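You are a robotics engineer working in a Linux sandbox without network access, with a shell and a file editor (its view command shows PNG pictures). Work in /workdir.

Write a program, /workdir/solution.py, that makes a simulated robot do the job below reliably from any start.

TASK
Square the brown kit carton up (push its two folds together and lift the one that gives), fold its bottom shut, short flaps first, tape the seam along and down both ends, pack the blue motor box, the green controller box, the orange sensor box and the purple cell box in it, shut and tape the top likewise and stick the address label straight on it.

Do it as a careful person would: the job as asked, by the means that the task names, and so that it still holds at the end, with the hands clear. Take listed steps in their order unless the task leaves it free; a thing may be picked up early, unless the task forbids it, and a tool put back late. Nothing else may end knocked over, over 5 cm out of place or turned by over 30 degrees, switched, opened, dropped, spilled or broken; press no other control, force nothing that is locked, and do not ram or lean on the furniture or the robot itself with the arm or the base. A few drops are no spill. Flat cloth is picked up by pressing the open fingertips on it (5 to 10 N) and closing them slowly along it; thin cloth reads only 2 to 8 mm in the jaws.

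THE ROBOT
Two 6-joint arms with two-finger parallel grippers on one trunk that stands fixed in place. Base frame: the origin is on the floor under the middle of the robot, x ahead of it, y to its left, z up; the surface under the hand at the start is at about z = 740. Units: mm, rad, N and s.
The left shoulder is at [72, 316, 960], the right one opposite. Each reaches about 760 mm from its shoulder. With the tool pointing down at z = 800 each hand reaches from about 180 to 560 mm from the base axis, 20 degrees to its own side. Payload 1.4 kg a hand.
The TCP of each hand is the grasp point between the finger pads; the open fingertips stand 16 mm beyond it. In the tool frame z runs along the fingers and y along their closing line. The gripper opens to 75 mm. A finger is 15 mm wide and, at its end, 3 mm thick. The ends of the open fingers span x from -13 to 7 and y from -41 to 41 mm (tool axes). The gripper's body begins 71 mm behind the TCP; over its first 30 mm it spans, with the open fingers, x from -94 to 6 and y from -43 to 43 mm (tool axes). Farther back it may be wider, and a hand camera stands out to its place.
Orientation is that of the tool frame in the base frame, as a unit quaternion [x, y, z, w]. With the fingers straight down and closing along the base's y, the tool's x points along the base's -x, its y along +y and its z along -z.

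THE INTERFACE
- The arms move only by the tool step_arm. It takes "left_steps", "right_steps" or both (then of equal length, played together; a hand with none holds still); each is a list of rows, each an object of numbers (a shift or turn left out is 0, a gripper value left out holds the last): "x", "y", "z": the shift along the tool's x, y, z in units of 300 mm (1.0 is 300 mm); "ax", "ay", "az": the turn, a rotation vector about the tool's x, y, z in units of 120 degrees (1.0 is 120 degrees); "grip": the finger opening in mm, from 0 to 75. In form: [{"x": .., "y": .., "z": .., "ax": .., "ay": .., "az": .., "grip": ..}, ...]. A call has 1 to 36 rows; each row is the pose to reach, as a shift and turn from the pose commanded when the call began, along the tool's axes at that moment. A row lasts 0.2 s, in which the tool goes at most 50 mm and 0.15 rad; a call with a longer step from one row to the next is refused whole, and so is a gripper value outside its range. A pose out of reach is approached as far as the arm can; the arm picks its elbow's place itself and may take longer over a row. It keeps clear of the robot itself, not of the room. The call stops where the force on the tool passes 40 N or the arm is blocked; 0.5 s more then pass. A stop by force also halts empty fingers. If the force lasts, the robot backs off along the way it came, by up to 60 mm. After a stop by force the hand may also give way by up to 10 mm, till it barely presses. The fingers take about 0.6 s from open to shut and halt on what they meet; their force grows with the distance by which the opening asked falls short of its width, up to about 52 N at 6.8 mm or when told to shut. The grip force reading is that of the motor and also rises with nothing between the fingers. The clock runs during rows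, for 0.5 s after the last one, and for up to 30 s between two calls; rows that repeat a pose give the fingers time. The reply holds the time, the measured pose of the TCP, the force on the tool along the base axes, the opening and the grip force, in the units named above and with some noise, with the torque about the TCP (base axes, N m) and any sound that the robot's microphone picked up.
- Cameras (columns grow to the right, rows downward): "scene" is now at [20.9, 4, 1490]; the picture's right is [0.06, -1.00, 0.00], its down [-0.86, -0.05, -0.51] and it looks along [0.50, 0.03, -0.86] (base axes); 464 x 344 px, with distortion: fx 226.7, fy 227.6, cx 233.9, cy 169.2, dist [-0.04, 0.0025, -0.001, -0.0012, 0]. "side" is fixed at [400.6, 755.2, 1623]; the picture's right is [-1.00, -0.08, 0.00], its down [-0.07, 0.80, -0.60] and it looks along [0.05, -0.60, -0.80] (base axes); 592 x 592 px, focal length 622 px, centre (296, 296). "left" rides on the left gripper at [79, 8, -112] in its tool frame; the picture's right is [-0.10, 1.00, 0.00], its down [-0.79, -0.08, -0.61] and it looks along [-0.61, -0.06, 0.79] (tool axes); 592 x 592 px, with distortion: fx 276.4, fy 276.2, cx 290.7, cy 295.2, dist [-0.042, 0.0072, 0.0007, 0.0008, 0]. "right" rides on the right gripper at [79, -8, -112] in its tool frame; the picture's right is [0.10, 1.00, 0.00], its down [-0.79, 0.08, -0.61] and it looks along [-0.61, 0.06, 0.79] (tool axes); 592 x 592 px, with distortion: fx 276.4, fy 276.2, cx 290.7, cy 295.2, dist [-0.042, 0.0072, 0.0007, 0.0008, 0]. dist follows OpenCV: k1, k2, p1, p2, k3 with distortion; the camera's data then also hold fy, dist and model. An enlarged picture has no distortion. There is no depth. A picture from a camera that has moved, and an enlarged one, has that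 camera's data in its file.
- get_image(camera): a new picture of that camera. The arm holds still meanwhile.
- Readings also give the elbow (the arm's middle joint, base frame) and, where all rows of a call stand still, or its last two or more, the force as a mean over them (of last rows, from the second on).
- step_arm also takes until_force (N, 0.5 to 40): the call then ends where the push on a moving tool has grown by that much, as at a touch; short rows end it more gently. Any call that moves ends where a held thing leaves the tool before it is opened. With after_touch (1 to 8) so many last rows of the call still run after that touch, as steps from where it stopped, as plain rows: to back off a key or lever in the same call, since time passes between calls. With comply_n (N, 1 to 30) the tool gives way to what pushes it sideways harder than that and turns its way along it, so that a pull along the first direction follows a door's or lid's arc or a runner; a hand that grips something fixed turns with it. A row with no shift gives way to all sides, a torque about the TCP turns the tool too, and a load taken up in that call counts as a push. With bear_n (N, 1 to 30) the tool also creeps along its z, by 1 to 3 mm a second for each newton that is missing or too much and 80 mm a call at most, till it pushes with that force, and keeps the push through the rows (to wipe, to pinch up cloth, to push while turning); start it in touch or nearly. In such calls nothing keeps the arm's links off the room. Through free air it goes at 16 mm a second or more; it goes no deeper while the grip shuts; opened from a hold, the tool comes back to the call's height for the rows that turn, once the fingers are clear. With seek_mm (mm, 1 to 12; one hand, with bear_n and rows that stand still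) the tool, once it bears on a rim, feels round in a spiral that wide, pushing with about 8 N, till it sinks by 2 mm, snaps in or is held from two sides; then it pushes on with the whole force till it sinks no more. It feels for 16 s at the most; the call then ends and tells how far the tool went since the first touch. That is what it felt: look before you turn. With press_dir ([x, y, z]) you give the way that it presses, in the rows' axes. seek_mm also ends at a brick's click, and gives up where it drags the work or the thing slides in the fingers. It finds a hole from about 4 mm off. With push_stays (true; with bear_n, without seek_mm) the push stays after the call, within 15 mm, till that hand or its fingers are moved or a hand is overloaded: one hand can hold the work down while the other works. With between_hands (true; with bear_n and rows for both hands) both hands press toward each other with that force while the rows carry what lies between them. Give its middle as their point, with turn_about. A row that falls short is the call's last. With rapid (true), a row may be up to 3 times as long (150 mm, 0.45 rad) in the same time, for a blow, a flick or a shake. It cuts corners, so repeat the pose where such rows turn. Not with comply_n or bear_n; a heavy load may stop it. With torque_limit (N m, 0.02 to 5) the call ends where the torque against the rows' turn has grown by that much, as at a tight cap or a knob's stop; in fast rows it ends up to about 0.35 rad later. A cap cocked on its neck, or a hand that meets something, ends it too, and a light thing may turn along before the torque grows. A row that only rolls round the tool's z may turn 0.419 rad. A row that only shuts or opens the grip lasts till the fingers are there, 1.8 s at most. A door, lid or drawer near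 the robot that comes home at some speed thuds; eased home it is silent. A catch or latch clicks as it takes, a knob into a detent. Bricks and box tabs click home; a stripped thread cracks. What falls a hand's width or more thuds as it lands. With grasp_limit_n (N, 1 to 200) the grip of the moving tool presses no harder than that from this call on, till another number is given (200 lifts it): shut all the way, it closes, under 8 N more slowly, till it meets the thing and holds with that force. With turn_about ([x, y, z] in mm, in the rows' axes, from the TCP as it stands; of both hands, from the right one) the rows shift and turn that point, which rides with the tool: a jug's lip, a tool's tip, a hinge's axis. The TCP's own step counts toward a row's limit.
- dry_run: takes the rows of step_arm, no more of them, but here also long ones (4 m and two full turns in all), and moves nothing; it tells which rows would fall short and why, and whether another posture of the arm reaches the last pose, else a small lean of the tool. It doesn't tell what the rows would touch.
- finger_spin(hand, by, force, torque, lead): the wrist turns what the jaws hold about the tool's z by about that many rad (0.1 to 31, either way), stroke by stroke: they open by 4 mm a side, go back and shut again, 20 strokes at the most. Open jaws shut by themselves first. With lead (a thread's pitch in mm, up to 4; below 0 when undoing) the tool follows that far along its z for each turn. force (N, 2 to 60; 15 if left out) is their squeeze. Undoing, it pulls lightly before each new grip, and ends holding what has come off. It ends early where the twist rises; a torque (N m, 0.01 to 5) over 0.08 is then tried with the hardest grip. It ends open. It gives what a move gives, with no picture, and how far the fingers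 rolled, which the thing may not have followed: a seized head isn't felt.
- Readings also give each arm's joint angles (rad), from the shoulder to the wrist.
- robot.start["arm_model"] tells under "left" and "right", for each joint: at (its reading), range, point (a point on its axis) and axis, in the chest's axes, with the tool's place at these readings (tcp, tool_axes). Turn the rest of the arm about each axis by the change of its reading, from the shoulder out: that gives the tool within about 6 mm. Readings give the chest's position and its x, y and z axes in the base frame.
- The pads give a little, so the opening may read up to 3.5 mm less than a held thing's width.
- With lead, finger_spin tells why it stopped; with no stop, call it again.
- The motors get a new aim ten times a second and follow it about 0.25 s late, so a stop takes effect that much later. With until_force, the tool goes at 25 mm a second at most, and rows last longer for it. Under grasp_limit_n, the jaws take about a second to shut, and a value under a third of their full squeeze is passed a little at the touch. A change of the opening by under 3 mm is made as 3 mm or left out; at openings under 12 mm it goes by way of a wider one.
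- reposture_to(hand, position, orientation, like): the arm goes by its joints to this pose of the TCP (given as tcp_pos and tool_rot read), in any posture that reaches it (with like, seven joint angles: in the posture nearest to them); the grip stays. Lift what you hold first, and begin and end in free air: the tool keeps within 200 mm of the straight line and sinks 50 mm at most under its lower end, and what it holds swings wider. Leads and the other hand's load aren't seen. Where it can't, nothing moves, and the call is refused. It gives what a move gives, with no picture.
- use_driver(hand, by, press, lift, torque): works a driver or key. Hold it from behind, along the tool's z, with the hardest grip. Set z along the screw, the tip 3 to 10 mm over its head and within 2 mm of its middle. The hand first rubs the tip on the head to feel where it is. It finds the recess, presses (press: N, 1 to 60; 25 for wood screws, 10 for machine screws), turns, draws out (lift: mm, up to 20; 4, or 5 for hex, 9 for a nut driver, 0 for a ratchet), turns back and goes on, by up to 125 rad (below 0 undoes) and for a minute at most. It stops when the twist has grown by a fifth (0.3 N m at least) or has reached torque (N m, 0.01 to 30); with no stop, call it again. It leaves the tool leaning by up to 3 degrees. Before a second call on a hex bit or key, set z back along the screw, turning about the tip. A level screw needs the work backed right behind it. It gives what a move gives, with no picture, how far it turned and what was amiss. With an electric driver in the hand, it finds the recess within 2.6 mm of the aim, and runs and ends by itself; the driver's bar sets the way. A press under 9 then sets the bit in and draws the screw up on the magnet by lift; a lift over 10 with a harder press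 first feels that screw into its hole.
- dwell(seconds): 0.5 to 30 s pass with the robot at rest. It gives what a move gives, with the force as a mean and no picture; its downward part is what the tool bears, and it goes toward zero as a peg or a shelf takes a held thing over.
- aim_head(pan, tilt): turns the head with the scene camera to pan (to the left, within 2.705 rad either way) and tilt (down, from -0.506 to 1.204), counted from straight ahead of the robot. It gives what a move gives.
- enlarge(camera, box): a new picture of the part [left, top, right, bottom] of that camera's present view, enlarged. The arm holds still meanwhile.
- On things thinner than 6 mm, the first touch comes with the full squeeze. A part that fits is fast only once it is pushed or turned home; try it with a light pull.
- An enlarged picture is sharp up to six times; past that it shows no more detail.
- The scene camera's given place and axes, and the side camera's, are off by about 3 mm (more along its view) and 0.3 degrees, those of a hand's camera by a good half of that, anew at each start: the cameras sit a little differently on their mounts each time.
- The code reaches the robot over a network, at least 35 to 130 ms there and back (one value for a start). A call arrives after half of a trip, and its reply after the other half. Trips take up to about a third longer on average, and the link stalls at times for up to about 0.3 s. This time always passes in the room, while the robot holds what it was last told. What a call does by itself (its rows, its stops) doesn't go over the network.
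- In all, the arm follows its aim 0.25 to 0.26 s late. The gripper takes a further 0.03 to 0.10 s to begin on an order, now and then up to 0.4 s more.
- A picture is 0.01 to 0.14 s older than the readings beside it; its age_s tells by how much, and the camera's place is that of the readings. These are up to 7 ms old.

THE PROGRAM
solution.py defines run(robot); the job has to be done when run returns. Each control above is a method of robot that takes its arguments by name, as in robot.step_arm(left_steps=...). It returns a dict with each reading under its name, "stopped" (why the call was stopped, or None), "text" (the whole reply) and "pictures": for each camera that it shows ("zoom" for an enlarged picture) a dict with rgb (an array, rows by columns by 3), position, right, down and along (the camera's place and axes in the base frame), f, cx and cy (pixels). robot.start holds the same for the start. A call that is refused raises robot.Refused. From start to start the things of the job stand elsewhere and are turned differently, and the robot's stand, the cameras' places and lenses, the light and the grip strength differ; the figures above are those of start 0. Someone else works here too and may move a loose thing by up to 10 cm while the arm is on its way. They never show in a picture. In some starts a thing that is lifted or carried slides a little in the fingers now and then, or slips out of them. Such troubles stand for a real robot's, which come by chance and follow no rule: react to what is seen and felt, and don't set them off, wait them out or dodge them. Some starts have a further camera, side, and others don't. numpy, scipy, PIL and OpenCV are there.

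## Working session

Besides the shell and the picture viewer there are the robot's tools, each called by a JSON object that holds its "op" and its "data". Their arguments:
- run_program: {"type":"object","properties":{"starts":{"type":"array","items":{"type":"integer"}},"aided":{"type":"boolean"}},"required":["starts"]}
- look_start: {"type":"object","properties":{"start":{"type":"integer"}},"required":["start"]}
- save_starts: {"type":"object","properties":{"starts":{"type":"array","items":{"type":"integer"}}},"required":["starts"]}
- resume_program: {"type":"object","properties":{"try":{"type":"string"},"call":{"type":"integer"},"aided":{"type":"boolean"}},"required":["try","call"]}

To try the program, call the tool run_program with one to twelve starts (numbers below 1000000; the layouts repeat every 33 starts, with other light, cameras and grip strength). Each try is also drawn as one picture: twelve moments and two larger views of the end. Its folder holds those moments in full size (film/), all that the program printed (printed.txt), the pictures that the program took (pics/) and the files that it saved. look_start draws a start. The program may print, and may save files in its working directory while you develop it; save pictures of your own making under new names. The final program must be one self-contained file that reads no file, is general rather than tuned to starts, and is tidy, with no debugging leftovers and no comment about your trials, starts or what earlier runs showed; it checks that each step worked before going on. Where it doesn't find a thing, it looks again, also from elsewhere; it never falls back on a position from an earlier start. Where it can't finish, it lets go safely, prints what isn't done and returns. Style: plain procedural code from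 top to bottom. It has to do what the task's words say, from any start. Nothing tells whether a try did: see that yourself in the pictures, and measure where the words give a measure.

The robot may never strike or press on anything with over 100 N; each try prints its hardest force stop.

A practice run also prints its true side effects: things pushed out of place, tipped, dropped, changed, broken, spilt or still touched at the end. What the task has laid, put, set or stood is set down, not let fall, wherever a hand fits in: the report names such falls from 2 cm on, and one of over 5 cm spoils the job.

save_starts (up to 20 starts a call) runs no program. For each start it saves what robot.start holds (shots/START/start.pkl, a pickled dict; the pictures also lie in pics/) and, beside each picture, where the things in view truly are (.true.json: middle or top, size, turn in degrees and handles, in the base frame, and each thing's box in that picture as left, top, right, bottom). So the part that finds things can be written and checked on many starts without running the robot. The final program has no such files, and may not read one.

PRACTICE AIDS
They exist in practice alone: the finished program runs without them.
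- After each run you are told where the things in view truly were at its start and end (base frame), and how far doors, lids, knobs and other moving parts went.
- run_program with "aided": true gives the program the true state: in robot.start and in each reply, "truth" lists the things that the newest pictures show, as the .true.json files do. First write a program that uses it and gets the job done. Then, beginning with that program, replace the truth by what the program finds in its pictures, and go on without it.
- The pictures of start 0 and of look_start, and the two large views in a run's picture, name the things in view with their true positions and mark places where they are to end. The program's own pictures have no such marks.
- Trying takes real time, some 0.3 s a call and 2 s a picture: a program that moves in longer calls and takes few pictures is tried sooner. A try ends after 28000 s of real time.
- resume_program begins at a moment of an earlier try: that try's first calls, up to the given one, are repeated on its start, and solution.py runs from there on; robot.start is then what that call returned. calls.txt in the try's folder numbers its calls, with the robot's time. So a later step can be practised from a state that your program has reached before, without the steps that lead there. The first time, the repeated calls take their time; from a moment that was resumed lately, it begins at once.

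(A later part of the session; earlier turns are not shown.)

```bash
cd /workdir; cat src/label.py src/main.py src/pack.py src/dev.py; cat exp/full.py exp/common.py
```

```text
# ---------------------------------------------------------------- the label

PINCH, FREE = -42.0, 98.0


def label_hold(slant, pitch):
    """The tool's pose in the label's frame, with one finger over and one under its near end."""
    return tip_pose(vec(PINCH, -0.4 * slant, 0), rot(Y, pitch) @ rot(Z, slant) @ tool_axes(X, Y))


def pinch_ease(how):
    ways = [S["places"]["label"] @ pose(d) @ label_hold(*how) for d in ((0, 0, 0), (-30, 0, 0), (-40, 0, 90))]
    return min(ease_of({"right": ways}, 30, ["label"]), 12 + room("right", ways[:1], 30))


def label_place(x):
    """Where the label belongs: on the top's right half, along the seam."""
    o, u, w = mouth("upright", x)
    return pose(o - 33 * w + CARD / 2 * Z, rot(Z, x[2]))


def laying(x, slant, angle, up=0.0):
    """The tool's pose while the label slopes down at an angle from the fingers to the place of its far end."""
    return label_place(x) @ pose(rot(Y, angle) @ vec(-FREE, 0, 0) + (FREE, 0, up)) @ label_hold(slant, 30)


def on_label(hand, x, along, up, push=0.0):
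    """A hand's fingertips on the label's middle line; the right ones lie across it."""
    P = label_place(x)
    R = leaning(-P[:3, 1], 0, 30) if hand == "right" else from_side("left", heading(-62)[0], 30, 0)
    return pressing(hand, tip_pose(at(P, (along, 0, up)), R, EDGE), -push * Z, EDGE)


def laying_ease(x, slant):
    right = [laying(x, slant, 45, 35), laying(x, slant, 4), shifted(laying(x, slant, 4, 40), -70 * heading(x[2])[0]), on_label("right", x, 52, 40)]
    pressed = {"left": [on_label("left", x, 25, 0, 7)], "right": [on_label("right", x, along, 0, 8) for along in (-52, 52)]}
    return ease_of({"right": right, "left": [on_label("left", x, 25, 50)]}, 10, pressed=pressed)


def label_seen(T):
    """The label's pose near a pose as the head's camera shows it, and the share of it that is white."""
    pic = picture("scene", at(T, CORNERS * (110, 100, 20)))
    _, strength, light = colours(pic)
    free = ~pic["hidden"] | (light > np.percentile(light, 90))
    white = np.clip((0.07 - strength) / 0.03, -1, 1) * np.clip(light / np.percentile(light, 97) * 3 - 1, 0, 1) - 0.4
    seen, paper = match(pic, [T], [(CORNERS * LABEL, white * free)])
    note('label',(pic,T)); print(f"[{DEV['n']}] label seen",table_numbers(inv(T)@seen),share_of(white, paper)+0.4)
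    return seen, share_of(white, paper) + 0.4


def take_label(how):
    """Pinches the label's near end and peels it off the feeder; tells whether the feeder is empty then."""
    L = S["places"]["label"]

    def hold(back, up=0.0):
        return L @ pose([-back, 0, up]) @ label_hold(*how)

    travel({**PARK, "right": hold(40, 40)}, grips={"right": 30})
    seen = see_label(picture("scene", at(L, CORNERS * (150, 150, 40))), round_about(L, 170)); print('label before', seen is not None and table_numbers(inv(L)@seen))
    if seen is None or gap(seen, L)[0] > 10:
        if gap(find("label", round_about(L, 250)), L)[0] > 10:
            return False
        travel({"right": hold(40, 40)})
    move({"right": hold(30)}, speed=100)
    settle({"right": hold(30)}, 1.0)
    move({"right": shifted(S["aim"]["right"], 30 * L[:3, 0])}, speed=80)
    settle({"right": hold(0)})
    move({}, grips={"right": 0}, grasp_limit_n=20); show('pinched', ['right'])
    move({"right": hold(20, 10)}, speed=50)
    move({"right": hold(40, 90)}, speed=70)
    travel({"right": laying(S["carton"][1], how[0], 45, 35)}, hold=1)
    if see_label(picture("scene", at(L, CORNERS * (150, 150, 40))), round_about(L, 170)) is None:
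        return True
    find("label", round_about(L, 250))
    return False


def lay_label(slant):
    """Sets the label's far end down, lowers the rest after it, lets go of it and presses it on all along."""
    if not carton_stayed(5):
        slide = S["carton"][1] - vec(0, 0, 180 * round((S["carton"][1][2] - 35) / 180), 0)
        carton_is("upright", slide)
        travel({"right": laying(slide, slant, 45, 35)})
    x = S["carton"][1]
    move({"right": laying(x, slant, 45, 8)}, speed=70)
    settle({"right": laying(x, slant, 45, 8)}); label_seen(label_place(x) @ pose([11, 0, 47], rot(Y, 43)))
    lag = S["aim"]["right"][:3, 3] - laying(x, slant, 45, 8)[:3, 3]
    move({"right": [shifted(laying(x, slant, angle), lag) for angle in (43, 35, 25, 15, 8, 4)]}, speed=60); show('laid',['right'])
    travel({"left": on_label("left", x, 25, 50)}, grips={"left": 0})
    move({"left": [on_label("left", x, 25, 8), on_label("left", x, 25, 0, 6)]}, speed=70)
    move({}, grips={"right": 8})
    T, u = S["aim"]["right"], heading(x[2])[0]
    move({"right": [shifted(T, -32 * u), shifted(T, 40 * Z - 70 * u)]}, speed=50); film('laid',label_place(x)[:3,3],300)
    back_off(["left"])
    travel({"left": PARK["left"], "right": on_label("right", x, 52, 40)}, grips={"right": 40})
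    move({"right": [on_label("right", x, along, *dab) for along in np.linspace(52, -52, 9) for dab in ((12, 0), (0, 0), (0, 8), (0, 8), (0, 0), (12, 0))]}, speed=120)
    back_off(["right"])


def stick_label():
    holds = [(slant, pitch) for pitch in (25, 33, 41, 49) for slant in (15, 30, 0)]
    places = [(a, b, yaw) for yaw in (32, 42, 52, 62) for a in (420, 400, 440) for b in (20, -10, 50, -40, -70)]
    for _ in range(5):
        score, how = easiest(holds, pinch_ease, 6); print('pinch',how,score)
        if score < -30:
            raise Trouble("the label is out of reach")
        slide_till(lambda x: laying_ease(x, how[0]), places); mark('faced')
        if take_label(how):
            break
    else:
        raise Trouble("I can't take the label")
    lay_label(how[0])
    find_carton()
    P = label_place(S["carton"][1])
    seen, share = label_seen(P)
    if share < 0.5 or gap(seen, P)[0] > 25 or gap(seen, P)[1] > 0.15:
        raise Trouble("the label doesn't lie straight on the top")


# ---------------------------------------------------------------- the job

def get_ready():
    survey(calibrate()); mark('surveyed')
    bring_gun(gun_rest)
    find_carton()


def put_gun_back():
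    find("label", round_about(S["places"]["label"], 250))
    bring_gun(gun_home)


def let_go():
    """Sets down what a hand holds where it took it, and takes the hands out of the way."""
    for hand in ("right", "left"):
        try:
            back_off([hand])
            if hand in S["held"]:
                T = S["taken at"][hand]
                travel({hand: shifted(T, 60 * Z)})
                move({hand: T}, speed=70)
                del S["held"][hand], S["load"][hand]
                move({}, grips={hand: 75})
                move({hand: shifted(T, 60 * Z)})
            travel({hand: PARK[hand]})
        except (Trouble, S["robot"].Refused) as trouble:
            print(f"The {hand} hand stays where it is: {trouble}.")


STEPS = (("find the things and make room", get_ready),
         ("square the carton up", square_up),
         ("stand it bottom up", lambda: tip_over("bottom up")),
         ("fold and tape its bottom", lambda: shut(BOTTOM)),
         ("stand it upright", lambda: tip_over("upright")),
         ("pack the four boxes", pack),
         ("fold and tape its top", lambda: shut(TOP)),
         ("put the tape gun back", put_gun_back),
         ("stick the label on", stick_label))


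def work(first=0):
    for k, (_, step) in list(enumerate(STEPS))[first:]:
        try:
            step(); mark(f'step{k}')
        except (Trouble, S["robot"].Refused) as trouble:
            print(f"I have to stop: {trouble}. Not done: {'; '.join(words for words, _ in STEPS[k:])}."); trace()
            return let_go()
    print("The carton is packed, taped and labelled.")


# ---------------------------------------------------------------- packing

# For each box: where it goes along the carton (toward the hand's camera), in which row (1: away from the robot),
# how far from its middle it is held, and how far the hand leans away from its camera.
SLOTS = {"blue": (-35, 1, 24, 0), "green": (-39, -1, 28, 0), "orange": (47, 1, -16, 13), "purple": (47, -1, -17, 13)}
FLOOR = TABLE + 2 * CARD


def box_hold(name, lean=0.0, roll=0.0):
    """The tool's pose in the frame of a box that it holds across."""
    return pose([SLOTS[name][2], 0, BOXES[name][0][2]], rot(X, roll) @ rot(Y, -SLOTS[name][3] - lean) @ tool_axes(-Z, X))


def leant(T, lean):
    """A pose of the left hand with the fingers turned so far away from the shoulder."""
    return pose(T[:3, 3], rot(np.cross(T[:3, 3] - (60, 300, 0), Z), lean) @ T[:3, :3])


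def way_in(name, x):
    """The tool's poses from over the carton down to a box's place. For the far row the hand leans away from the wall,
    so that the box lands on its inner edge; for the near row it stays upright, so that the wrist clears the far flap."""
    along, row, _, pitch = SLOTS[name]
    frame, half = pose([x[0], x[1], FLOOR], rot(Z, x[2])), BOXES[name][0]
    side = row * np.sign(frame[:3, 1] @ (frame[:3, 3] - (60, 300, 0)))
    across, slope = (45, 25) if row > 0 else (15, -3)
    edge = vec(0, -side * half[1], -half[2])
    last = pose(vec(along, side * across, 3) + edge * (1, 1, 0), rot(X, side * slope)) @ pose(-edge) @ box_hold(name)
    middle = shifted(last, vec(1.5 * pitch - 1.5, side * 0.8 * slope, 0) - last[:3, 3] * (1, 1, 0))
    way = []
    for up, most in ((185, 30), (140, 16), (95, 4)):
        choices = [leant(frame @ shifted(middle, up * Z), lean) for lean in np.linspace(0, most, 5)]
        way.append(max(choices, key=lambda T: min(0.12, reach_margin("left", [T]))))
    return way + [frame @ T for T in (shifted(middle, 62 * Z), shifted(last, 42 * Z), last)]


def packing_ease(x):
    return min(120 * reach_margin("left", way_in(name, x)) for name in SLOTS)


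def pick_box(name):
    """Takes a box across with the left hand and lifts it; tells whether the hand holds it."""
    half = BOXES[name][0]

    def ease(how):
        T = S["places"][name] @ pose(0 * Z, rot(Z, how[0])) @ box_hold(name, *how[1:])
        return ease_of({"left": [T, shifted(T, 60 * Z)]}, 75, (name, "table"))

    tilts = sorted(itertools.product((0, -8, 8, -16, 16, -24, 24), (0, -7, 7, -14, 14, -21, 21)), key=lambda t: math.hypot(t[0], 1.5 * t[1]))
    score, (turn, lean, roll) = easiest([(turn, *tilt) for tilt in tilts for turn in (0, 180)], ease, 7)
    print('pick',name,turn,lean,roll,score)
    if score < -20:
        raise Trouble(f"the {name} box is out of reach")
    hold = pose(0 * Z, rot(Z, turn)) @ box_hold(name, lean, roll)
    travel({"left": shifted(S["places"][name] @ hold, 60 * Z), "right": PARK["right"]}, grips={"left": 75}, hold=1)
    if look_closely("left", name) > 18:
        return False
    T = S["places"][name] @ hold
    move({"left": [shifted(T, 30 * Z), T]}, speed=100)
    settle({"left": T}); show('at',['left'])
    if where("left")[2, 3] < T[2, 3] + 6:
        move({}, grips={"left": 0}, grasp_limit_n=18); show('gripped',['left'])
    if abs(width("left") - 2 * half[1]) > 6:
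        move({}, grips={"left": 75})
        move({"left": shifted(T, 60 * Z)})
        return False
    del S["things"][name]
    holding("left", inv(hold), np.pad(CORNERS * half, ((0, 0), (0, 1))), 0.8)
    move({"left": shifted(T, 60 * Z)}, speed=120); film('lifted',T[:3,3],300)
    return True


def pack_box(name):
    """Puts a box into the carton; tells whether it is in."""
    thick = 2 * BOXES[name][0][1]
    if not pick_box(name):
        return False
    for _ in range(3):
        way = way_in(name, S["carton"][1])
        if width("left") < thick - 6 or travel({"left": way[0]}) or carton_stayed(4):
            break
    if width("left") > thick - 6:
        move({"left": way[1:3]}, speed=100)
        settle({"left": way[2]}); show('entering',['left']); film('entering',way[2][:3,3],380)
        move({"left": way[3:5]}, speed=80)
        settle({"left": way[4]}, 2.5, 1)
        move({"left": shifted(way[5], S["aim"]["left"][:3, 3] - way[4][:3, 3])}, speed=80)
        settle({"left": way[5]}, 2.5, 1); show('in',['left']); film('in',way[-1][:3,3]+60*Z,380); tipsnap('in','left',290,290)
    packed = width("left") > thick - 6
    S["held"], S["load"] = {}, {}
    move({}, grips={"left": thick + 8})
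    if packed:
        move({"left": way[-2::-1]}, speed=130); tipsnap('out','left',290,290); print([(n[:5],t['centre'],t['yaw'],t['tilt']) for n,t in truth().items() if n.endswith(' box')], way[-1]@inv(box_hold(name))[:,3])
    return packed


def pack():
    for name in SLOTS:
        for attempt in range(6):
            bring_carton(packing_ease, (400, 380, 420, 360, 440), (-105, -112, -120, -98))
            if pack_box(name):
                break
            if attempt or name not in S["things"]:
                find(name, round_about(S["places"][name], 250))
        else:
            raise Trouble(f"I can't get the {name} box into the carton")
        mark(name)
        find_carton()


# ---------------------------------------------------------------- development only
import pickle, os, json, copy, time
np.set_printoptions(precision=1, suppress=True, linewidth=170)
_call = call
_print = print


def print(*a, **k):
    with open("out.txt", "a") as f:
        _print(*a, **k, file=f)


DEV = {"n": 0, "t0": time.time()}


def call(name, **args):
    r = _call(name, **args)
    DEV["n"] += 1
    DEV["truth"] = r.get("truth", DEV.get("truth"))
    with open("log.txt", "a") as f:
        a = {k: (len(v) if k.endswith("steps") else v) for k, v in args.items()}
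        keep = [l for l in r["text"].split("\n") if not l.startswith(("chest", "head", "left_elbow", "right_elbow"))]
        f.write(f"#{DEV['n']} {name} {a} real {time.time()-DEV['t0']:.1f} stopped={r.get('stopped')} | " + " | ".join(keep) + "\n")
    return r


_move = move


def move(*a, **k):
    out = _move(*a, **k)
    with open("rec.jsonl", "a") as f:
        r = S["reply"]
        f.write(json.dumps({"n": DEV["n"], "t": r["t"], "stop": out, "truth": r.get("truth"), **{h: {"aim": S["aim"][h].tolist(), "T": where(h).tolist(), "F": r[h + "_wrist_force"], "M": r[h + "_torque"], "w": width(h)} for h in HANDS}}) + "\n")
    return out


CASTS = {198: ((170.6, 185.1, 171.6), (157.1, 168.7, 159.2), (183.4, 202.4, 198.1)), 199: ((201, 205.2, 198.1), (174.3, 193.2, 191.9), (157.7, 175.8, 172.3)),
         204: ((132.2, 148.7, 145.3), (136.9, 152.4, 151.5), (140.4, 158.8, 157.1)), 207: ((195.5, 211.5, 211.4), (169.8, 181.5, 180.9), (162.6, 180.5, 177.7)),
         215: ((166.3, 180.7, 179.3), (167.4, 187.5, 185.4), (158.1, 171.2, 167.9)), 216: ((183.1, 192.2, 186.6), (170.2, 174.6, 165.3), (186, 191.9, 185.2)),
         218: ((158.1, 170.9, 167.2), (186.2, 205.1, 203.8), (159, 179.8, 180.6)), 220: ((186.1, 203.1, 205.6), (186.8, 184.8, 176.3), (160.2, 174.8, 177)),
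         225: ((149.1, 170.4, 178.7), (166.9, 185.3, 188.1), (146, 167.4, 173.3)), 226: ((157.4, 180.7, 182.9), (156.8, 173.1, 175.9), (127.8, 155.4, 166.8)),
         230: ((202.7, 215.3, 210.5), (202.4, 224.6, 227.4), (192.8, 210.1, 209.6))}


def mark(name):
    """Saves the program's state so that a try can be resumed here."""
    print(f"== mark {name} call {DEV['n']} t {S['reply']['t']}")
    st = {k: v for k, v in S.items() if k not in ("robot", "reply")}
    st["lens"] = {c: dict({k: v for k, v in p.items() if k not in ("brown", "light")}, rgb=np.zeros(p["rgb"].shape, np.uint8)) for c, p in st.get("lens", {}).items()}
    pickle.dump((DEV["n"], st), open(f"mark_{name}.pkl", "wb"))


def restore(robot, blob):
    import base64, zlib
    n, st = pickle.loads(zlib.decompress(base64.b64decode(blob)))
    S.update(st)
    S.setdefault("places", {}); S.setdefault("load", {}); S.setdefault("held", {}); S.setdefault("things", {"table": [(pose([600, 0, TABLE - 50]), vec(450, 900, 50))]})
    S["things"]["stand"] = STAND; S.setdefault("heard", ""); S.setdefault("taken at", {}); S.setdefault("stopped", set())
    S["robot"] = robot
    S["reply"] = robot.start
    DEV["n"] = n
    S.setdefault("gain", {c: TABLE_COLOUR / vec(*v) for c, v in zip(("scene", "left", "right"), CASTS.get(start_no(), [TABLE_COLOUR] * 3))})


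def show(tag="", hands=HANDS):
    for h in hands:
        T, A = where(h), S["aim"][h]
        print(f"[{DEV['n']}] {tag} {h[0]} tip {at(T,TIP)} off {at(T,TIP)-at(A,TIP)} roff {np.degrees(rotvec(T[:3,:3]@A[:3,:3].T))} F {force(h)} w {width(h)} m {motor_joints(h,A)[1]:.2f}", (S["reply"]["stopped"] or "")[:70])


def snap(name, camera="side", centre=None, span=None):
    """Debug picture: the whole view, or an enlargement round a point (span in mm)."""
    from PIL import Image
    if centre is None:
        r = call("get_image", camera=camera)
        p = r["pictures"][camera]
    else:
        c = S.setdefault("devcams", {}).get(camera)
        if c is None or camera in HANDS:
            c = call("get_image", camera=camera)["pictures"][camera]
            c = S["devcams"][camera] = dict({k: v for k, v in c.items() if k != "rgb"}, shape=c["rgb"].shape)
        d = np.asarray(centre, float) - c["position"]
        z = d @ c["along"]
        u, v, half = c["cx"] + c["f"] * (d @ c["right"]) / z, c["cy"] + c["f"] * (d @ c["down"]) / z, c["f"] * span / z / 2
        H, W = c["shape"][:2]
        hv = half * H / W
        r = call("enlarge", camera=camera, box=[int(max(0, u - half)), int(max(0, v - hv)), int(min(W, u + half)), int(min(H, v + hv))])
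        p = r["pictures"]["zoom"]
    Image.fromarray(np.asarray(p["rgb"], np.uint8)).save(f"s{DEV['n']:04d}_{name}.png")
    return p


def truth(name=None):
    T = {t["name"].replace("brown kit ", ""): t for t in DEV.get("truth") or []}
    return T if name is None else T.get(name)


def tell(tag=""):
    T = truth()
    out = []
    for n, t in T.items():
        if "now" in t:
            if abs(t["now"]) > 0.95: out.append(f"{''.join(w[0] for w in n.split()[1:])}={t['now']:.1f}")
    c = T.get("carton")
    print(f"[{DEV['n']}] {tag} carton", c and (c["centre"], c["yaw"], c["tilt"]), " ".join(sorted(out)))


def note(name, thing):
    pickle.dump((thing, {k: v for k, v in S.items() if k != "robot"}, DEV.get("truth")), open(f"n{DEV['n']:04d}_{name}.pkl", "wb"))


def start_no():
    return int(os.getcwd().split("start")[-1].split("_")[0])


def true_carton():
    """(stance, numbers, flaps) from the truth of the panels in view."""
    from scipy.optimize import least_squares
    T = truth(); obs = {}; flaps = dict(S.get("flaps", {})); ang = None
    for n, t in T.items():
        w = n.split()
        if n == "carton": obs["front"] = t["centre"]
        elif w[0] == "carton" and w[-1] == "wall": obs[w[1]] = t["centre"]; ang = t["now"] if w[1] != "back" else 180 - t["now"]
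        elif w[0] == "carton" and w[-1] == "flap":
            k = (w[1], -1 if w[2] == "bottom" else 1); obs[k] = t["centre"]; flaps[k] = t["now"]
    if len(obs) < 3: return None
    c = np.mean(list(obs.values()), 0); best = None
    for st in STANCES:
        for yaw in (-90, 90):
            def f(x):
                B = tube(st, x, flaps)
                return np.concatenate([B[k][0][:3, 3] - v for k, v in obs.items()] + [[0 if ang is None else 3 * (x[3] - ang)]])
            r = least_squares(f, [c[0], c[1], yaw, ang or 90], max_nfev=12)
            if best is None or r.cost < best[0]: best = (r.cost, st, r.x, yaw)
    return best[1], best[2], flaps, math.sqrt(2 * best[0] / len(obs))


def report(stance, x, share):
    t = true_carton() if DEV.get("truth") else None
    print(f"[{DEV['n']}] SEEN {stance} {x} share {share:.2f}", f"TRUE {t[0]} {t[1]} rms {t[3]:.1f} err {x - t[1]}" if t else "")


def report_thing(name, T):
    t = next((t for n, t in truth().items() if n.startswith({"gun": "red tape", "label": "address"}.get(name, name))), None)
    x = table_numbers(T @ pose([-141.5, 50.5, 0]) if name == "gun" else T)
    print(f"[{DEV['n']}] SEEN {name} {x}", t and (t["centre"], t["yaw"], t["tilt"]))


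def film(name, centre=(430, 0, 860), span=560):
    if DEV.get("film"):
        snap(name, "side" if "side" in DEV.setdefault("cams", list(S["robot"].start["pictures"]) + ["side"] * (start_no() == 45)) else "scene", vec(*centre), span); tell(name)


def trace():
    import traceback
    print(traceback.format_exc()[-900:])
def run(robot):
    begin(robot); DEV['film']=True
    work()
def tipsnap(name,h,half=50,cy=262):
    from PIL import Image
    r=call('enlarge',camera=h,box=[290-half,cy-half,290+half,cy+half])
    Image.fromarray(np.asarray(r['pictures']['zoom']['rgb'],np.uint8)).save(f"s{DEV['n']:04d}_{name}{h[0]}.png")
def look_from(hand,eye,target,tiltdeg=25):
    best=None
    for roll in range(0,360,10):
        R=tool_axes(target-eye,rot(Z,roll)@X+0.3*Z*math.sin(math.radians(roll)))@rot(Y,tiltdeg); T=pose(eye-R@vec(79,0,-112),R)
        m=min(motor_joints(hand,T)[1],0.4); low=at(T,[[0,41,16],[0,-41,16],[-94,0,-90]])[:,2].min()
        sc=m+min(low-830,0)*0.01
        if best is None or sc>best[0]: best=(sc,T)
    return best
def savepic(name,p):
    from PIL import Image
    Image.fromarray(np.asarray(p['rgb'],np.uint8)).save(f"s{DEV['n']:04d}_{name}.png"); pickle.dump(p,open(f"p{DEV['n']:04d}_{name}.pkl",'wb'))
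OFF=vec(4.5,4.5,0)
def gun_truth():
    g=truth('red tape gun'); return pose(vec(*g['centre'])+OFF,rot(Z,g['yaw']))@pose([141.5,-50.5,0])
def grasp(b,x=-200,flip=False):
    b=math.radians(b); return pose([x,33.5,-4],tool_axes(vec(math.sin(b),0,-math.cos(b)),X if flip else -X))
def gun_at(p,s,psi):
    a=math.radians(psi); x=-(math.cos(a)*Z+math.sin(a)*s); z=np.cross(Z,s); return pose(p,np.column_stack([x,np.cross(z,x),z]))
def gunlines():
    def box(c,h):
        pts=CORNERS*h+c; return [pts[[i,j]] for i in range(8) for j in range(i) if np.abs(CORNERS[i]-CORNERS[j]).sum()==2]
    def cyl(c,r,h):
        a=np.linspace(0,2*np.pi,40); return [np.column_stack([c[0]+r*np.cos(a),c[1]+r*np.sin(a),np.full(40,z)]) for z in (-h,h)]
    return box(vec(-234.5,33.5,0),vec(64.5,10,16.5))+cyl((0,0),12,25)+cyl((-107,58.5),54.5,25)+[np.array([[-12,26,-25],[-12,26,25.]])]
def overlay(name,p,lines):
    im=cv2.resize(np.ascontiguousarray(p['rgb'],np.uint8),None,fx=1.5,fy=1.5,interpolation=cv2.INTER_CUBIC)
    for l in lines: cv2.polylines(im,[np.int32((project(p,p['C'],l)*1.5+0.25)*8)],False,(0,255,0),1,cv2.LINE_AA,3)
    cv2.imwrite(f"s{DEV['n']:04d}_{name}.png",im[...,::-1]); pickle.dump(p,open(f"p{DEV['n']:04d}_{name}.pkl",'wb'))
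def gunpic(name,G,cam='scene',pts=None):
    p=picture(cam,at(G,CORNERS*(175,85,30)+(-143,50,0)) if pts is None else pts); overlay(name,p,[at(G,l) for l in gunlines()]); return p
def grip(h,g,hold=0,**o): return move({},grips={h:g},hold=hold,**o)
def gun_now(): return where('right')@inv(S['g2'])
def gun_aim(G,F=0*Z): return pressing('right',G@S['g2'],F,inv(S['g2'])[:3,3])
def gshow(tag,o,s):
    G=gun_now(); A=S['aim']['right']@inv(S['g2']); B=np.column_stack([s,np.cross(Z,s),Z])
    psi=lambda G: math.degrees(math.atan2(-G[:3,0]@s,-G[2,0]))
    t=truth('red tape gun')
    print(f"[{DEV['n']}] {tag} roller {(G[:3,3]-o)@B} psi {psi(G):.1f} roll {math.degrees(math.asin(G[2,2])):.1f} aim-at {(A[:3,3]-G[:3,3])@B} F {force('right')@B} w {width('right')}",S['reply']['stopped'] or '',[l for l in S['reply']['text'].split('\n') if 'sound' in l or 'hear' in l])
def views(name,c,span=260,cams=('side','scene')):
    for cam in cams: snap(name+cam[:2],cam,c,span)
```

```bash
cd /workdir; cat src/turn.py src/things.py
```

```text
# ---------------------------------------------------------------- turning the carton over

HEEL = vec(-10, 0, 16)


def squeeze_pose(point, inward, dip):
    """Both fingertips on an end wall, their line dip off the upright; the fingers stay nearly level, as they slide otherwise."""
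    slant = max(math.radians(64), math.acos(min(1.0, 0.22 / math.sin(math.radians(np.clip(dip, 5, 90))))))
    ahead = np.cross(Z, inward) * -np.sign(inward[1])
    d = math.cos(math.radians(dip)) * ahead - math.sin(math.radians(dip)) * Z
    return tip_pose(point, tool_axes(math.cos(slant) * d + math.sin(slant) * inward, -inward), HEEL)


def bearing(p):
    """The way from between the shoulders to a place, in degrees; both arms reach alike across it."""
    return math.degrees(math.atan2(p[1], p[0] - 60))


TURNS = {"lying": ("bottom up", -90, 90), "bottom up": ("on end", 0, -90), "on end": ("upright", 0, -90)}
SQUEEZE = 14.0


def plan_turn(stance, x, goal, facing, spot):
    """A quarter turn between the hands, which take the carton at a spot so far ahead of and above its middle, turn it to face
    a way, tip it over and set it down at goal. Gives how easy that is, the hands' poses along it, and the carton's numbers after it."""
    then, yaw, angle = TURNS[stance]
    skew = (x[2] - yaw - facing + 90) % 180 - 90
    level = pose(carton_pose(stance, x)[:3, 3], rot(Z, facing + skew))
    corners = np.vstack([at(inv(level) @ T, CORNERS * half) for T, half in tube(stance, x).values()])
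    half, after = HALF[int(yaw == 0)], vec(*goal, facing + yaw, 90)

    def hold(hand, dip, t, straight=1.0, gap=0.0, push=0.0, up=0.0):
        R = rot(Z, facing + skew * (1 - straight)) @ rot(Y, angle * t)
        middle = vec(*(x[:2] + (t + straight) / 2 * (goal - x[:2])), TABLE + up - (corners @ R[2]).min())
        middle -= np.sign(angle) * t * up * heading(facing)[0]
        own = np.interp(straight, (0, 1), (np.clip(facing + skew, *sorted((bearing(x) / 2 - 4, bearing(x) / 2 + 4))), facing))
        inward, front = -SIDE[hand] * R[:, 1], -SIDE[hand] * rot(Z, own) @ Y
        shear = spot[1] / math.tan(math.radians(x[3])) if push == 0 and t == 0 and stance == "lying" else 0
        point = middle + R @ vec(spot[0], -shear, spot[1]) - (half + gap + 20 * np.linalg.norm(inward - front)) * inward
        return pressing(hand, squeeze_pose(point, front, dip), push * inward + 0.03 * up * Z, HEEL)

    def dip_at(hand, t):
        for dip in range(120, 83, -6) if (angle < 0) == (t == 0) else range(15, 52, 6):
            if all(reach_margin(hand, [hold(hand, dip, t, *how)]) > least
                   for least, *how in ((0.04, t, 35, 0, 15), (0.04, 1, 0, 0, 25), (-0.025, 1, 0, SQUEEZE, -6 * t), (-0.025, 1, 0, SQUEEZE, 25))):
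                return dip

    ends = {h: (dip_at(h, 0), dip_at(h, 1)) for h in HANDS}
    if None in ends["left"] + ends["right"]:
        return -1000, None, None
    sweep = np.sign(angle) * min(80, *(abs(b - a) for a, b in ends.values()))

    def both(t, straight=1.0, **how):
        return {h: hold(h, (sum(ends[h]) - sweep) / 2 + sweep * t, t, straight, **how) for h in HANDS}

    keys = [both(0, 0, gap=20), both(0), both(1), both(1, gap=20)]
    free = min(12, carton_room(then, after) - 5, *(room(h, [k[h] for k in keys], 40, ["carton"]) for h in HANDS))
    return free + min(0.3 * abs(sweep), 2 * (abs(sweep) - 64)), both, after


def turning(both):
    """The hands' poses for a quarter turn, in its parts: beside the carton, taking it up, tipping it, setting it down, letting go."""
    return ([both(0, 0, gap=35, up=15), both(0, 0, gap=18)],
            [both(0, 0), both(0, 0, push=0.6 * SQUEEZE), both(0, 0.5, push=0.6 * SQUEEZE), both(0, push=SQUEEZE), both(0, push=SQUEEZE, up=25)],
            [both(t, push=SQUEEZE, up=25) for t in np.linspace(0, 1, 7)[1:]],
            [both(1, push=SQUEEZE * 0.7, up=-6)],
            [both(1), both(1, gap=35, up=15)])


def best_turn(stance, x):
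    spots = {"lying": [(-32, 10), (-32, 30)], "bottom up": [(30, 33)], "on end": [(31, 28), (31, 10)]}[stance]
    plans = []
    for dx, dy, share, spot in itertools.product((0, -20, 25, 50), (0, -25, 25), (0.3, 0.8), spots):
        goal = vec(420 + dx, dy)
        score, both, after = plan_turn(stance, x, goal, share * bearing(goal), spot)
        if both:
            plans.append((score - 0.04 * math.hypot(dx, dy), both, after))
    for score, both, after in sorted(plans, key=lambda plan: -plan[0]):
        parts = turning(both)
        if min(reach_margin(h, poses) for h, poses in by_hand(sum(parts, [])).items()) > -0.04:
            return score, parts, after
    return -1000, None, None


def quarter_turn():
    """Tips the carton over between the hands to its next stance; where that isn't easy, slides it to the middle instead."""
    stance, x = S["carton"]
    score, parts, after = best_turn(stance, x)
    print('turn',stance,x,after,score)
    yaw = TURNS[stance][1] + 180 * round((x[2] - TURNS[stance][1]) / 180)
    middle = easiest([vec(a, b, yaw, x[3]) for a in (450, 430) for b in (0, -20, 20)], lambda x: carton_room(stance, x), 25)[1]
    if parts is None or (score < 15 and np.abs(middle - x).max() > 30):
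        return slide_with_tips(middle)
    beside, up, over, down, off = parts
    travel(beside[0], grips={h: 40 for h in HANDS})
    if not carton_stayed(9):
        return
    move(beside[1], speed=120)
    settle(beside[1], 2.5)
    together(up, speed=80); show('lifted'); film('li')
    together(over, speed=120); show('turned'); film('tu')
    together(down, speed=60); show('down'); film('do')
    together(off, speed=100)
    carton_is(TURNS[stance][0], after)
    find_carton([stance])


def tip_over(stance):
    for _ in range(9):
        if S["carton"][0] == stance:
            return
        quarter_turn()
        mark(S["carton"][0].replace(' ','_'))
    raise Trouble("I can't turn the carton over")


def slide(goal):
    """Pinches a standing long flap near one end and slides the carton over the table with it."""
    stance, x = S["carton"]

    def hold(side, end, lean, t):
        o, u, w = mouth(stance, x + t * (goal - x))
        return pose(o + side * (SHORT + CARD) / 2 * w + end * 60 * u + 54 * Z, rot(w, end * lean) @ tool_axes(-Z, end * u))

    def ease(choice):
        hand, *how = choice
        ways = [hold(*how, t) for t in np.linspace(0, 1, 5)]
        return min(40, ease_of({hand: ways + [shifted(T, 55 * Z) for T in ways[::4]]}, 50)) - abs(how[2] - 40) / 4

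    score, (hand, *how) = easiest(itertools.product(HANDS, (-1, 1), (-1, 1), (40, 48, 20)), ease, 40)
    print('slide',x,goal,hand,how,score)
    if score < -20:
        if np.abs(goal - x).max() < 15:
            raise Trouble("the carton is out of the hands' reach")
        return slide((x + goal) / 2)
    first, last = hold(*how, 0), hold(*how, 1)
    travel({**PARK, hand: shifted(first, 55 * Z)}, grips={hand: 50})
    if not carton_stayed(10):
        return
    move({hand: first}, speed=120)
    settle({hand: first}, 3)
    move({}, grips={hand: 0}, grasp_limit_n=25); show('pinched',[hand])
    if width(hand) > 1:
        move({hand: [hold(*how, t) for t in np.linspace(0, 1, 7)[1:]]}, speed=110, turn=0.6)
        settle({hand: last}, 3); show('slid',[hand])
        carton_is(stance, goal)
    move({}, grips={hand: 40})
    move({hand: shifted(S["aim"][hand], 55 * Z)})
    find_carton()


def bring_carton(ease, xs, yaws):
    """Slides the standing carton to the nearest place where a step is easy, if it isn't where it stands."""
    stance, x = S["carton"]

    def easy(x):
        free = carton_room(stance, x) - 5
        return free - 30 if free < -5 else min(free, ease(x))

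    x = x - vec(0, 0, 180 * round((x[2] - yaws[0]) / 180), 0)
    carton_is(stance, x)
    places = sorted((vec(*p, x[3]) for p in itertools.product(xs, range(-80, 121, 20), yaws)),
                    key=lambda p: np.linalg.norm((p - x)[:2]) + 3 * abs(p[0] - xs[0]) + 5 * abs(p[2] - yaws[0]))
    if min(yaws) - 3 < x[2] < max(yaws) + 3 and easy(x) > 6:
        return
    best, goal = easiest(places, easy, 11)
    print('bring',x,goal,best)
    for _ in range(5):
        x = S["carton"][1]
        if np.abs((x - goal) * (1, 1, 2, 0)).max() < 25 and easy(x) > min(best - 5, 3):
            return
        slide(goal)
    if easy(S["carton"][1]) < -30:
        raise Trouble("I can't slide the carton to where I can work on it")


# ---------------------------------------------------------------- finding the other things

BOXES = {"blue": (vec(37.5, 25, 14), 241, 18), "green": (vec(42.5, 27, 11), 146, 17),
         "orange": (vec(30, 22.5, 12), 33, 10), "purple": (vec(31, 20, 11), 293, 18)}
BOARD = TABLE + 8
LABEL, FEEDER = vec(57, 38, 0), (pose([26, 0, -37.5]), vec(59, 60, 37.5))
ROLL = vec(-107, 58.5, 0)


def colours(pic):
    """Hue in degrees, strength of colour and brightness of each pixel."""
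    rgb = cv2.GaussianBlur(np.asarray(pic["rgb"], np.float32), (0, 0), 0.7)
    a, b = ((rgb[..., k] - rgb[..., k + 1]) / (rgb.sum(2) + 40) for k in (0, 1))
    return np.degrees(np.arctan2(b, a)), np.hypot(a, b), rgb.mean(2)


def hued(pic, hue, spread, least=0.06):
    """1 where a picture has a hue, -1 where it has another, 0 where it is grey."""
    hues, strength, _ = colours(pic)
    return np.clip((spread - np.abs((hues - hue + 180) % 360 - 180)) / 3, -1, 1) * np.clip((strength - least) / 0.04 + 0.5, 0, 1)


def disc(centre, radius, heights):
    return np.array([centre + vec(radius * math.cos(a), radius * math.sin(a), z) for a in np.arange(24) * math.pi / 12 for z in heights])


def match(pic, guesses, parts):
    """Shifts and turns level poses till the parts (corners, likeness), painted in order, cover what is most like them.
    Gives the best pose, and the pixels under the last part."""
    likeness = np.array([like for _, like in parts])
    canvas = np.zeros(likeness.shape[1:], np.uint8)

    def score(T):
        canvas[:] = 0
        for k, (corners, _) in enumerate(parts):
            cv2.fillConvexPoly(canvas, cv2.convexHull(np.int32(project(pic, pic["C"], at(T, corners)) * 8)), k + 1, shift=3)
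        x, y, w, h = cv2.boundingRect(canvas)
        return sum(like[y:y + h, x:x + w][canvas[y:y + h, x:x + w] == k + 1].sum() for k, like in enumerate(likeness))

    def best_near(T):
        x = climb(lambda x: score(T @ pose([x[0], x[1], 0], rot(Z, x[2]))), np.zeros(3), (4, 4, 6), 5)[0]
        return T @ pose([x[0], x[1], 0], rot(Z, x[2]))

    T = max(map(best_near, guesses), key=score)
    score(T)
    return T, canvas == len(parts)


def share_of(likeness, pixels):
    return likeness[pixels].sum() / max(1, pixels.sum())


def round_about(T, span):
    return T[0, 3] - span, T[0, 3] + span, T[1, 3] - span, T[1, 3] + span


def see_box(pic, area, name, hidden=(), floor=BOARD):
    """A box's pose (its middle, x along it) in an area of the table, or None."""
    half, hue, spread = BOXES[name]
    hues, strength, light = colours(pic)
    if name == "orange":
        board = np.median(np.append(hues[(np.abs(hues - 62) < 16) & (np.abs(strength - 0.115) < 0.035) & (light > 90)], 55))
        hue = hue + np.interp(light, (60, 130), (-10, 0.6 * (board - 55)))
    like = hued(pic, hue, spread + np.interp(strength, (0.19, 0.25), (0, 10)), 0.05)
    like[silhouette(pic, [(T, size + 4) for T, size in hidden], 1)] = 0
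    pale = np.clip((0.05 - strength) / 0.02, 0, 1) * np.clip(light / 120, 0, 1)
    T = find_shape(pic, np.maximum(like, 0) * (hues % 360 > 22) * np.clip(strength / 0.25, 0.3, 1), floor + half[2], oblong(half + 2), 55, range(0, 180, 15), area, 3.0)[0]
    wood = cv2.dilate(np.float32(like < -0.5), np.ones((41, 41)))
    T, inside = match(pic, [T @ pose(0 * Z, rot(Z, a)) for a in (0, 45, 90, 135)], [(CORNERS * half, like + 0.4 * pale * wood)])
    return T if share_of(np.maximum(like, -0.3), inside) > 0.15 else None


def see_gun(pic, area):
    """The tape gun's pose, from its red core and handle, or None."""
    red = hued(pic, 1, 10, 0.1)

    def shape(x, y):
        return np.minimum(np.hypot(x, y) - 37, oblong((66, 13))(x + 127, y + 25))

    T, score = find_shape(pic, np.maximum(red, 0), TABLE + 50, shape, 200, range(-90, 150, 5), area, 4.0, 12.0)
    if score < 0.4:
        return None
    red -= 0.3 * (1 - np.abs(red)) * np.clip(colours(pic)[2] / 100, 0, 1)
    T, core = match(pic, [shifted(T, -21 * Z)], [(CORNERS * (64.5, 10, 15.5) + (-127.5, -25, 0), red), (disc(0 * Z, 36.5, [27.5]), red)])
    return T @ pose(-ROLL) if share_of(red, core) > 0.4 else None


def see_label(pic, area):
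    """The pose of the label on its feeder, with x toward the feeder's back, or None."""
    _, strength, light = colours(pic)
    view = plan_view(pic, light, TABLE + 75, area, 4.0)
    dark, bright = np.percentile(view[view > 0], (2, 99))
    white = np.clip((light - dark) / (bright - dark) * 4 - 2, -1, 1) * (strength < 0.12)

    def shape(x, y):
        return np.where(x < -30, 100, oblong(LABEL)(x, y))

    T, score = find_shape(pic, (white + 1) / 2, TABLE + 75, shape, 70, range(-60, 61, 5), area, 3.0, 18.0)
    T, paper = match(pic, [T], [(at(FEEDER[0], CORNERS * (FEEDER[1] - (4, 4, 0))), -white), (CORNERS * LABEL, white)])
    feeder = silhouette(pic, [(T @ FEEDER[0], FEEDER[1])], 1) & ~paper
    return T if score > 0.4 and share_of(white, paper) > 0.2 and share_of(white, feeder) < -0.3 else None


def gun_blocks(G):
    """The tape gun: roller, roll, handle and side plate. G lies in the roller, with -x toward the handle."""
    return [(G, vec(12, 12, 26), 12), (G @ pose(ROLL), vec(55, 55, 29), 55), (G @ pose([-228, 33.5, 0]), vec(71, 11, 17)),
            (G @ pose([-50, 18, 0], rot(Z, -20)), vec(50, 22, 29))]


def it_is(name, T):
    """Notes where a thing lies, and gives that pose."""
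    S["places"][name] = T
    S["things"][name] = gun_blocks(T) if name == "gun" else [(T, LABEL), (T @ FEEDER[0], FEEDER[1])] if name == "label" else [(T, BOXES[name][0])]
    return T


def see(name, pic, area):
    if name in BOXES:
        return see_box(pic, area, name, S["things"].get("carton", ()))
    return see_gun(pic, area) if name == "gun" else see_label(pic, area)


def find(name, area):
    """Looks for a thing in an area with the head's camera, then all over the table, then with the head turned."""
    hand = "left" if name in BOXES else "right"
    travel({hand: PARK[hand]})
    for pan, region in ((0.0, area), (0.0, (190, 720, -660, 660)), (0.35 * SIDE[hand], (190, 720, -660, 660))):
        if pan:
            call("aim_head", pan=pan, tilt=1.04)
            picture("scene")
        T = see(name, picture("scene", [[x, y, z] for x in region[:2] for y in region[2:] for z in (TABLE, TABLE + 75)]), region)
        if T is not None:
            middle = T @ pose(ROLL - (35, 0, 0)) if name == "gun" else T
            T = see(name, picture("scene", at(middle, CORNERS * (170 if name == "gun" else 90, 90, 40))), round_about(middle, 170))
        if pan:
            call("aim_head", pan=0.0, tilt=1.04)
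            picture("scene")
        if T is not None:
            report_thing(name, T)
            return it_is(name, T)
    raise Trouble(f"I can't find the {name}" + " box" * (name in BOXES))


def look_closely(hand, name):
    """Looks at a thing with the camera of the hand that hovers over it, or else with the head's; tells how far it is from where it was."""
    before = S["places"][name]
    middle = before @ pose(ROLL - (35, 0, 0)) if name == "gun" else before
    T = see(name, picture(hand), round_about(middle, 150))
    if T is None:
        T = find(name, round_about(middle, 200))
    report_thing(name, T)
    if name in BOXES and T[:3, 0] @ before[:3, 0] < 0:
        T = T @ pose(0 * Z, rot(Z, 180))
    return np.linalg.norm(at(it_is(name, T), 50 * np.eye(3)) - at(before, 50 * np.eye(3)), axis=1).max()


def find_table(pic):
    """Where the table's top begins, and where the white sheet leans at its back."""
    area = (195, 860, -450, 450)
    things = [(T, half + 18) for T, half, *_ in blocks_but(("table", "stand"))]
    free = plan_view(pic, ~silhouette(pic, things, 1), TABLE, area, 3.0) > 0.9
    view = cv2.blur(plan_view(pic, pic["rgb"] * ~pic["hidden"][..., None], TABLE, area, 3.0), (3, 3))
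    light = view.sum(2) + 1
    tint = view / light[..., None]
    bare = free & (tint[..., 0] < 0.36) & (light > 60)
    bare[:55] = bare[145:] = False
    tint, light = tint - np.median(tint[bare], 0), light / np.median(light[bare])

    def first(pixels, least, start):
        rows = np.convolve(pixels[start:].sum(1) > least, np.ones(8), "valid") == 8
        return area[0] + 3.0 * (start + (rows.argmax() if rows.any() else len(rows)))

    S["edge"] = first((np.abs(tint).max(2) < 0.025) & (light > 0.65), 30, 0)
    foot = first((free & (tint[..., 0] > 0.008) & (light > 0.95))[:, 70:], 14, int((S["edge"] + 320 - area[0]) / 3))
    S["things"]["easel"] = [(pose([foot, 0, TABLE], rot(Y, 33)) @ pose([20, 0, 150]), vec(20, 350, 160))]


def note_board():
    """The board that the boxes lie on, from their places."""
    places = np.array([S["places"][name] for name in BOXES])
    turn = np.angle(np.sum((places[:, 0, 0] + 1j * places[:, 1, 0]) ** 4), deg=True) / 4
    S["things"]["board"] = [(on_table([*places[:, :2, 3].mean(0), turn]), vec(110, 110, BOARD - TABLE))]


def survey(flat):
    """Finds all the things round the flat carton."""
    carton_is("lying", [*table_numbers(flat @ pose([SHORT / 2, 0, 0])), 2])
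    travel(PARK)
    find("gun", (250, 700, -560, -120))
    find("label", (300, 700, -640, -320))
    area = (200, 680, 100, 600)
    for name in ("purple", "green", "blue", "orange"):
        find(name, area)
        area = round_about(pose(np.mean([T[:3, 3] for name, T in S["places"].items() if name in BOXES], 0)), 200)
    note_board()
    find_table(picture("scene"))
```

```bash
cd /workdir; for s in 198 199 204 207 215 216 218 220 225 226 230; do echo "=== $s"; cat runs/090_start$s/printed.txt | tail -3; tail -12 runs/090_start$s/out.txt | cut -c1-220; done; ls runs | tail -14
```

```text
=== 198
    if seal(end):
       ~~~~^^^^^
  File "solution.py", line 1827, in seal
    hold, caught = tape_seam(*lift_gun())
                   ~~~~~~~~~^^^^^^^^^^^^^
  File "solution.py", line 1770, in tape_seam
    roll([(-END - 28, -45, 3, 0, 0), (-END - 14, down, 3, 0, 0)], (1, 2), speed=120)
    ~~~~^^^^^^^^^^^^^^^^^^^^^^^^^^^^^^^^^^^^^^^^^^^^^^^^^^^^^^^^^^^^^^^^^^^^^^^^^^^^
  File "solution.py", line 1754, in roll
    raise Trouble("the tape gun was held up")
<run_path>.Trouble: the tape gun was held up

=== 199
    if seal(end):
       ~~~~^^^^^
  File "solution.py", line 1827, in seal
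    hold, caught = tape_seam(*lift_gun())
                   ~~~~~~~~~^^^^^^^^^^^^^
  File "solution.py", line 1770, in tape_seam
    roll([(-END - 28, -45, 3, 0, 0), (-END - 14, down, 3, 0, 0)], (1, 2), speed=120)
    ~~~~^^^^^^^^^^^^^^^^^^^^^^^^^^^^^^^^^^^^^^^^^^^^^^^^^^^^^^^^^^^^^^^^^^^^^^^^^^^^
  File "solution.py", line 1754, in roll
    raise Trouble("the tape gun was held up")
<run_path>.Trouble: the tape gun was held up

=== 204
    step(); mark(f'step{k}')
    ~~~~^^
  File "solution.py", line 2063, in stick_label
    if take_label(how):
       ~~~~~~~~~~^^^^^
  File "solution.py", line 2029, in take_label
    find("label", round_about(L, 250))
    ~~~~^^^^^^^^^^^^^^^^^^^^^^^^^^^^^^
  File "solution.py", line 1062, in find
    raise Trouble(f"I can't find the {name}" + " box" * (name in BOXES))
<run_path>.Trouble: I can't find the label

=== 207
I have to stop: I can't slide the carton to where I can work on it. Not done: square the carton up; stand it bottom up; fold and tape its bottom; stand it upright; pack the four boxes; fold and tape its top; put the tape
Traceback (most recent call last):
  File "solution.py", line 2119, in work
    step(); mark(f'step{k}')
    ~~~~^^
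  File "solution.py", line 1288, in square_up
    slide_till(squaring_ease, sorted(places, key=lambda p: abs(p[0] - 445) + abs(p[1] + middle - 10) + 3 * abs(p[2] + 90)))
    ~~~~~~~~~~^^^^^^^^^^^^^^^^^^^^^^^^^^^^^^^^^^^^^^^^^^^^^^^^^^^^^^^^^^^^^^^^^^^^^^^^^^^^^^^^^^^^^^^^^^^^^^^^^^^^^^^^^^^^^
  File "solution.py", line 1206, in slide_till
    raise Trouble("I can't slide the carton to where I can work on it")
<run_path>.Trouble: I can't slide the carton to where I can work on it

=== 215
I have to stop: I can't turn the carton over. Not done: stand it bottom up; fold and tape its bottom; stand it upright; pack the four boxes; fold and tape its top; put the tape gun back; stick the label on.
Traceback (most recent call last):
  File "solution.py", line 2119, in work
    step(); mark(f'step{k}')
    ~~~~^^
  File "solution.py", line 2107, in <lambda>
    ("stand it bottom up", lambda: tip_over("bottom up")),
                                   ~~~~~~~~^^^^^^^^^^^^^
  File "solution.py", line 1411, in tip_over
    raise Trouble("I can't turn the carton over")
<run_path>.Trouble: I can't turn the carton over

=== 216
  File "solution.py", line 2107, in <lambda>
    ("stand it bottom up", lambda: tip_over("bottom up")),
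                                   ~~~~~~~~^^^^^^^^^^^^^
  File "solution.py", line 1409, in tip_over
    quarter_turn()
    ~~~~~~~~~~~~^^
  File "solution.py", line 1390, in quarter_turn
    return slide_with_tips(middle)
  File "solution.py", line 1172, in slide_with_tips
    raise Trouble("the carton is out of the hands' reach")
<run_path>.Trouble: the carton is out of the hands' reach

=== 218
[428] SEEN upright [414.   15.2  20.1  87.7] share 1.00 
== mark faced call 428 t 667.0
label before [0.2 0.1 0. ]
[435] pinched r tip [ 431.7 -495.1  828.8] off [ 1.7 -2.1 15.6] roff [-0.5 -3.   1.5] F [-2.   0.   2.8] w 0.3 m 0.56 
[440] stayed [ 0.1 -0.1 -0.  -0.1] 83/84
[443] label seen [21. -9. -6.] 0.8080333177999922
[444] laid r tip [390.  -34.7 857.3] off [ 1.7 -0.6  7.3] roff [ 0.4 -1.5  0.1] F [-1.1 -0.7  3. ] w 0.3 m 0.37 
[449] laid carton ([383.0, 86.0, 792.0], 20.0, 90) bbf=90.0 btf=90.4 bw=92.6 fbf=90.0 ftf=90.0 ltf=95.4 lw=87.4 rtf=94.3 rw=87.4
[459] SEEN upright [414.9  15.1  20.2  87.5] share 0.94 
[460] label seen [ 0.2 -0.5 -1.1] 0.9039453501519983
== mark step8 call 460 t 729.4
The carton is packed, taped and labelled.
=== 220
  File "solution.py", line 2107, in <lambda>
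    ("stand it bottom up", lambda: tip_over("bottom up")),
                                   ~~~~~~~~^^^^^^^^^^^^^
  File "solution.py", line 1409, in tip_over
    quarter_turn()
    ~~~~~~~~~~~~^^
  File "solution.py", line 1390, in quarter_turn
    return slide_with_tips(middle)
  File "solution.py", line 1172, in slide_with_tips
    raise Trouble("the carton is out of the hands' reach")
<run_path>.Trouble: the carton is out of the hands' reach

=== 225
    if seal(end):
       ~~~~^^^^^
  File "solution.py", line 1827, in seal
    hold, caught = tape_seam(*lift_gun())
                   ~~~~~~~~~^^^^^^^^^^^^^
  File "solution.py", line 1770, in tape_seam
    roll([(-END - 28, -45, 3, 0, 0), (-END - 14, down, 3, 0, 0)], (1, 2), speed=120)
    ~~~~^^^^^^^^^^^^^^^^^^^^^^^^^^^^^^^^^^^^^^^^^^^^^^^^^^^^^^^^^^^^^^^^^^^^^^^^^^^^
  File "solution.py", line 1754, in roll
    raise Trouble("the tape gun was held up")
<run_path>.Trouble: the tape gun was held up

=== 226
I have to stop: I can't turn the carton over. Not done: stand it bottom up; fold and tape its bottom; stand it upright; pack the four boxes; fold and tape its top; put the tape gun back; stick the label on.
Traceback (most recent call last):
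  File "solution.py", line 2119, in work
    step(); mark(f'step{k}')
    ~~~~^^
  File "solution.py", line 2107, in <lambda>
    ("stand it bottom up", lambda: tip_over("bottom up")),
                                   ~~~~~~~~^^^^^^^^^^^^^
  File "solution.py", line 1411, in tip_over
    raise Trouble("I can't turn the carton over")
<run_path>.Trouble: I can't turn the carton over

=== 230
    if seal(end):
       ~~~~^^^^^
  File "solution.py", line 1827, in seal
    hold, caught = tape_seam(*lift_gun())
                   ~~~~~~~~~^^^^^^^^^^^^^
  File "solution.py", line 1770, in tape_seam
    roll([(-END - 28, -45, 3, 0, 0), (-END - 14, down, 3, 0, 0)], (1, 2), speed=120)
    ~~~~^^^^^^^^^^^^^^^^^^^^^^^^^^^^^^^^^^^^^^^^^^^^^^^^^^^^^^^^^^^^^^^^^^^^^^^^^^^^
  File "solution.py", line 1754, in roll
    raise Trouble("the tape gun was held up")
<run_path>.Trouble: the tape gun was held up

088_start45
089_start45
090_start198
090_start199
090_start204
090_start207
090_start209
090_start215
090_start216
090_start218
090_start220
090_start225
090_start226
090_start230
```

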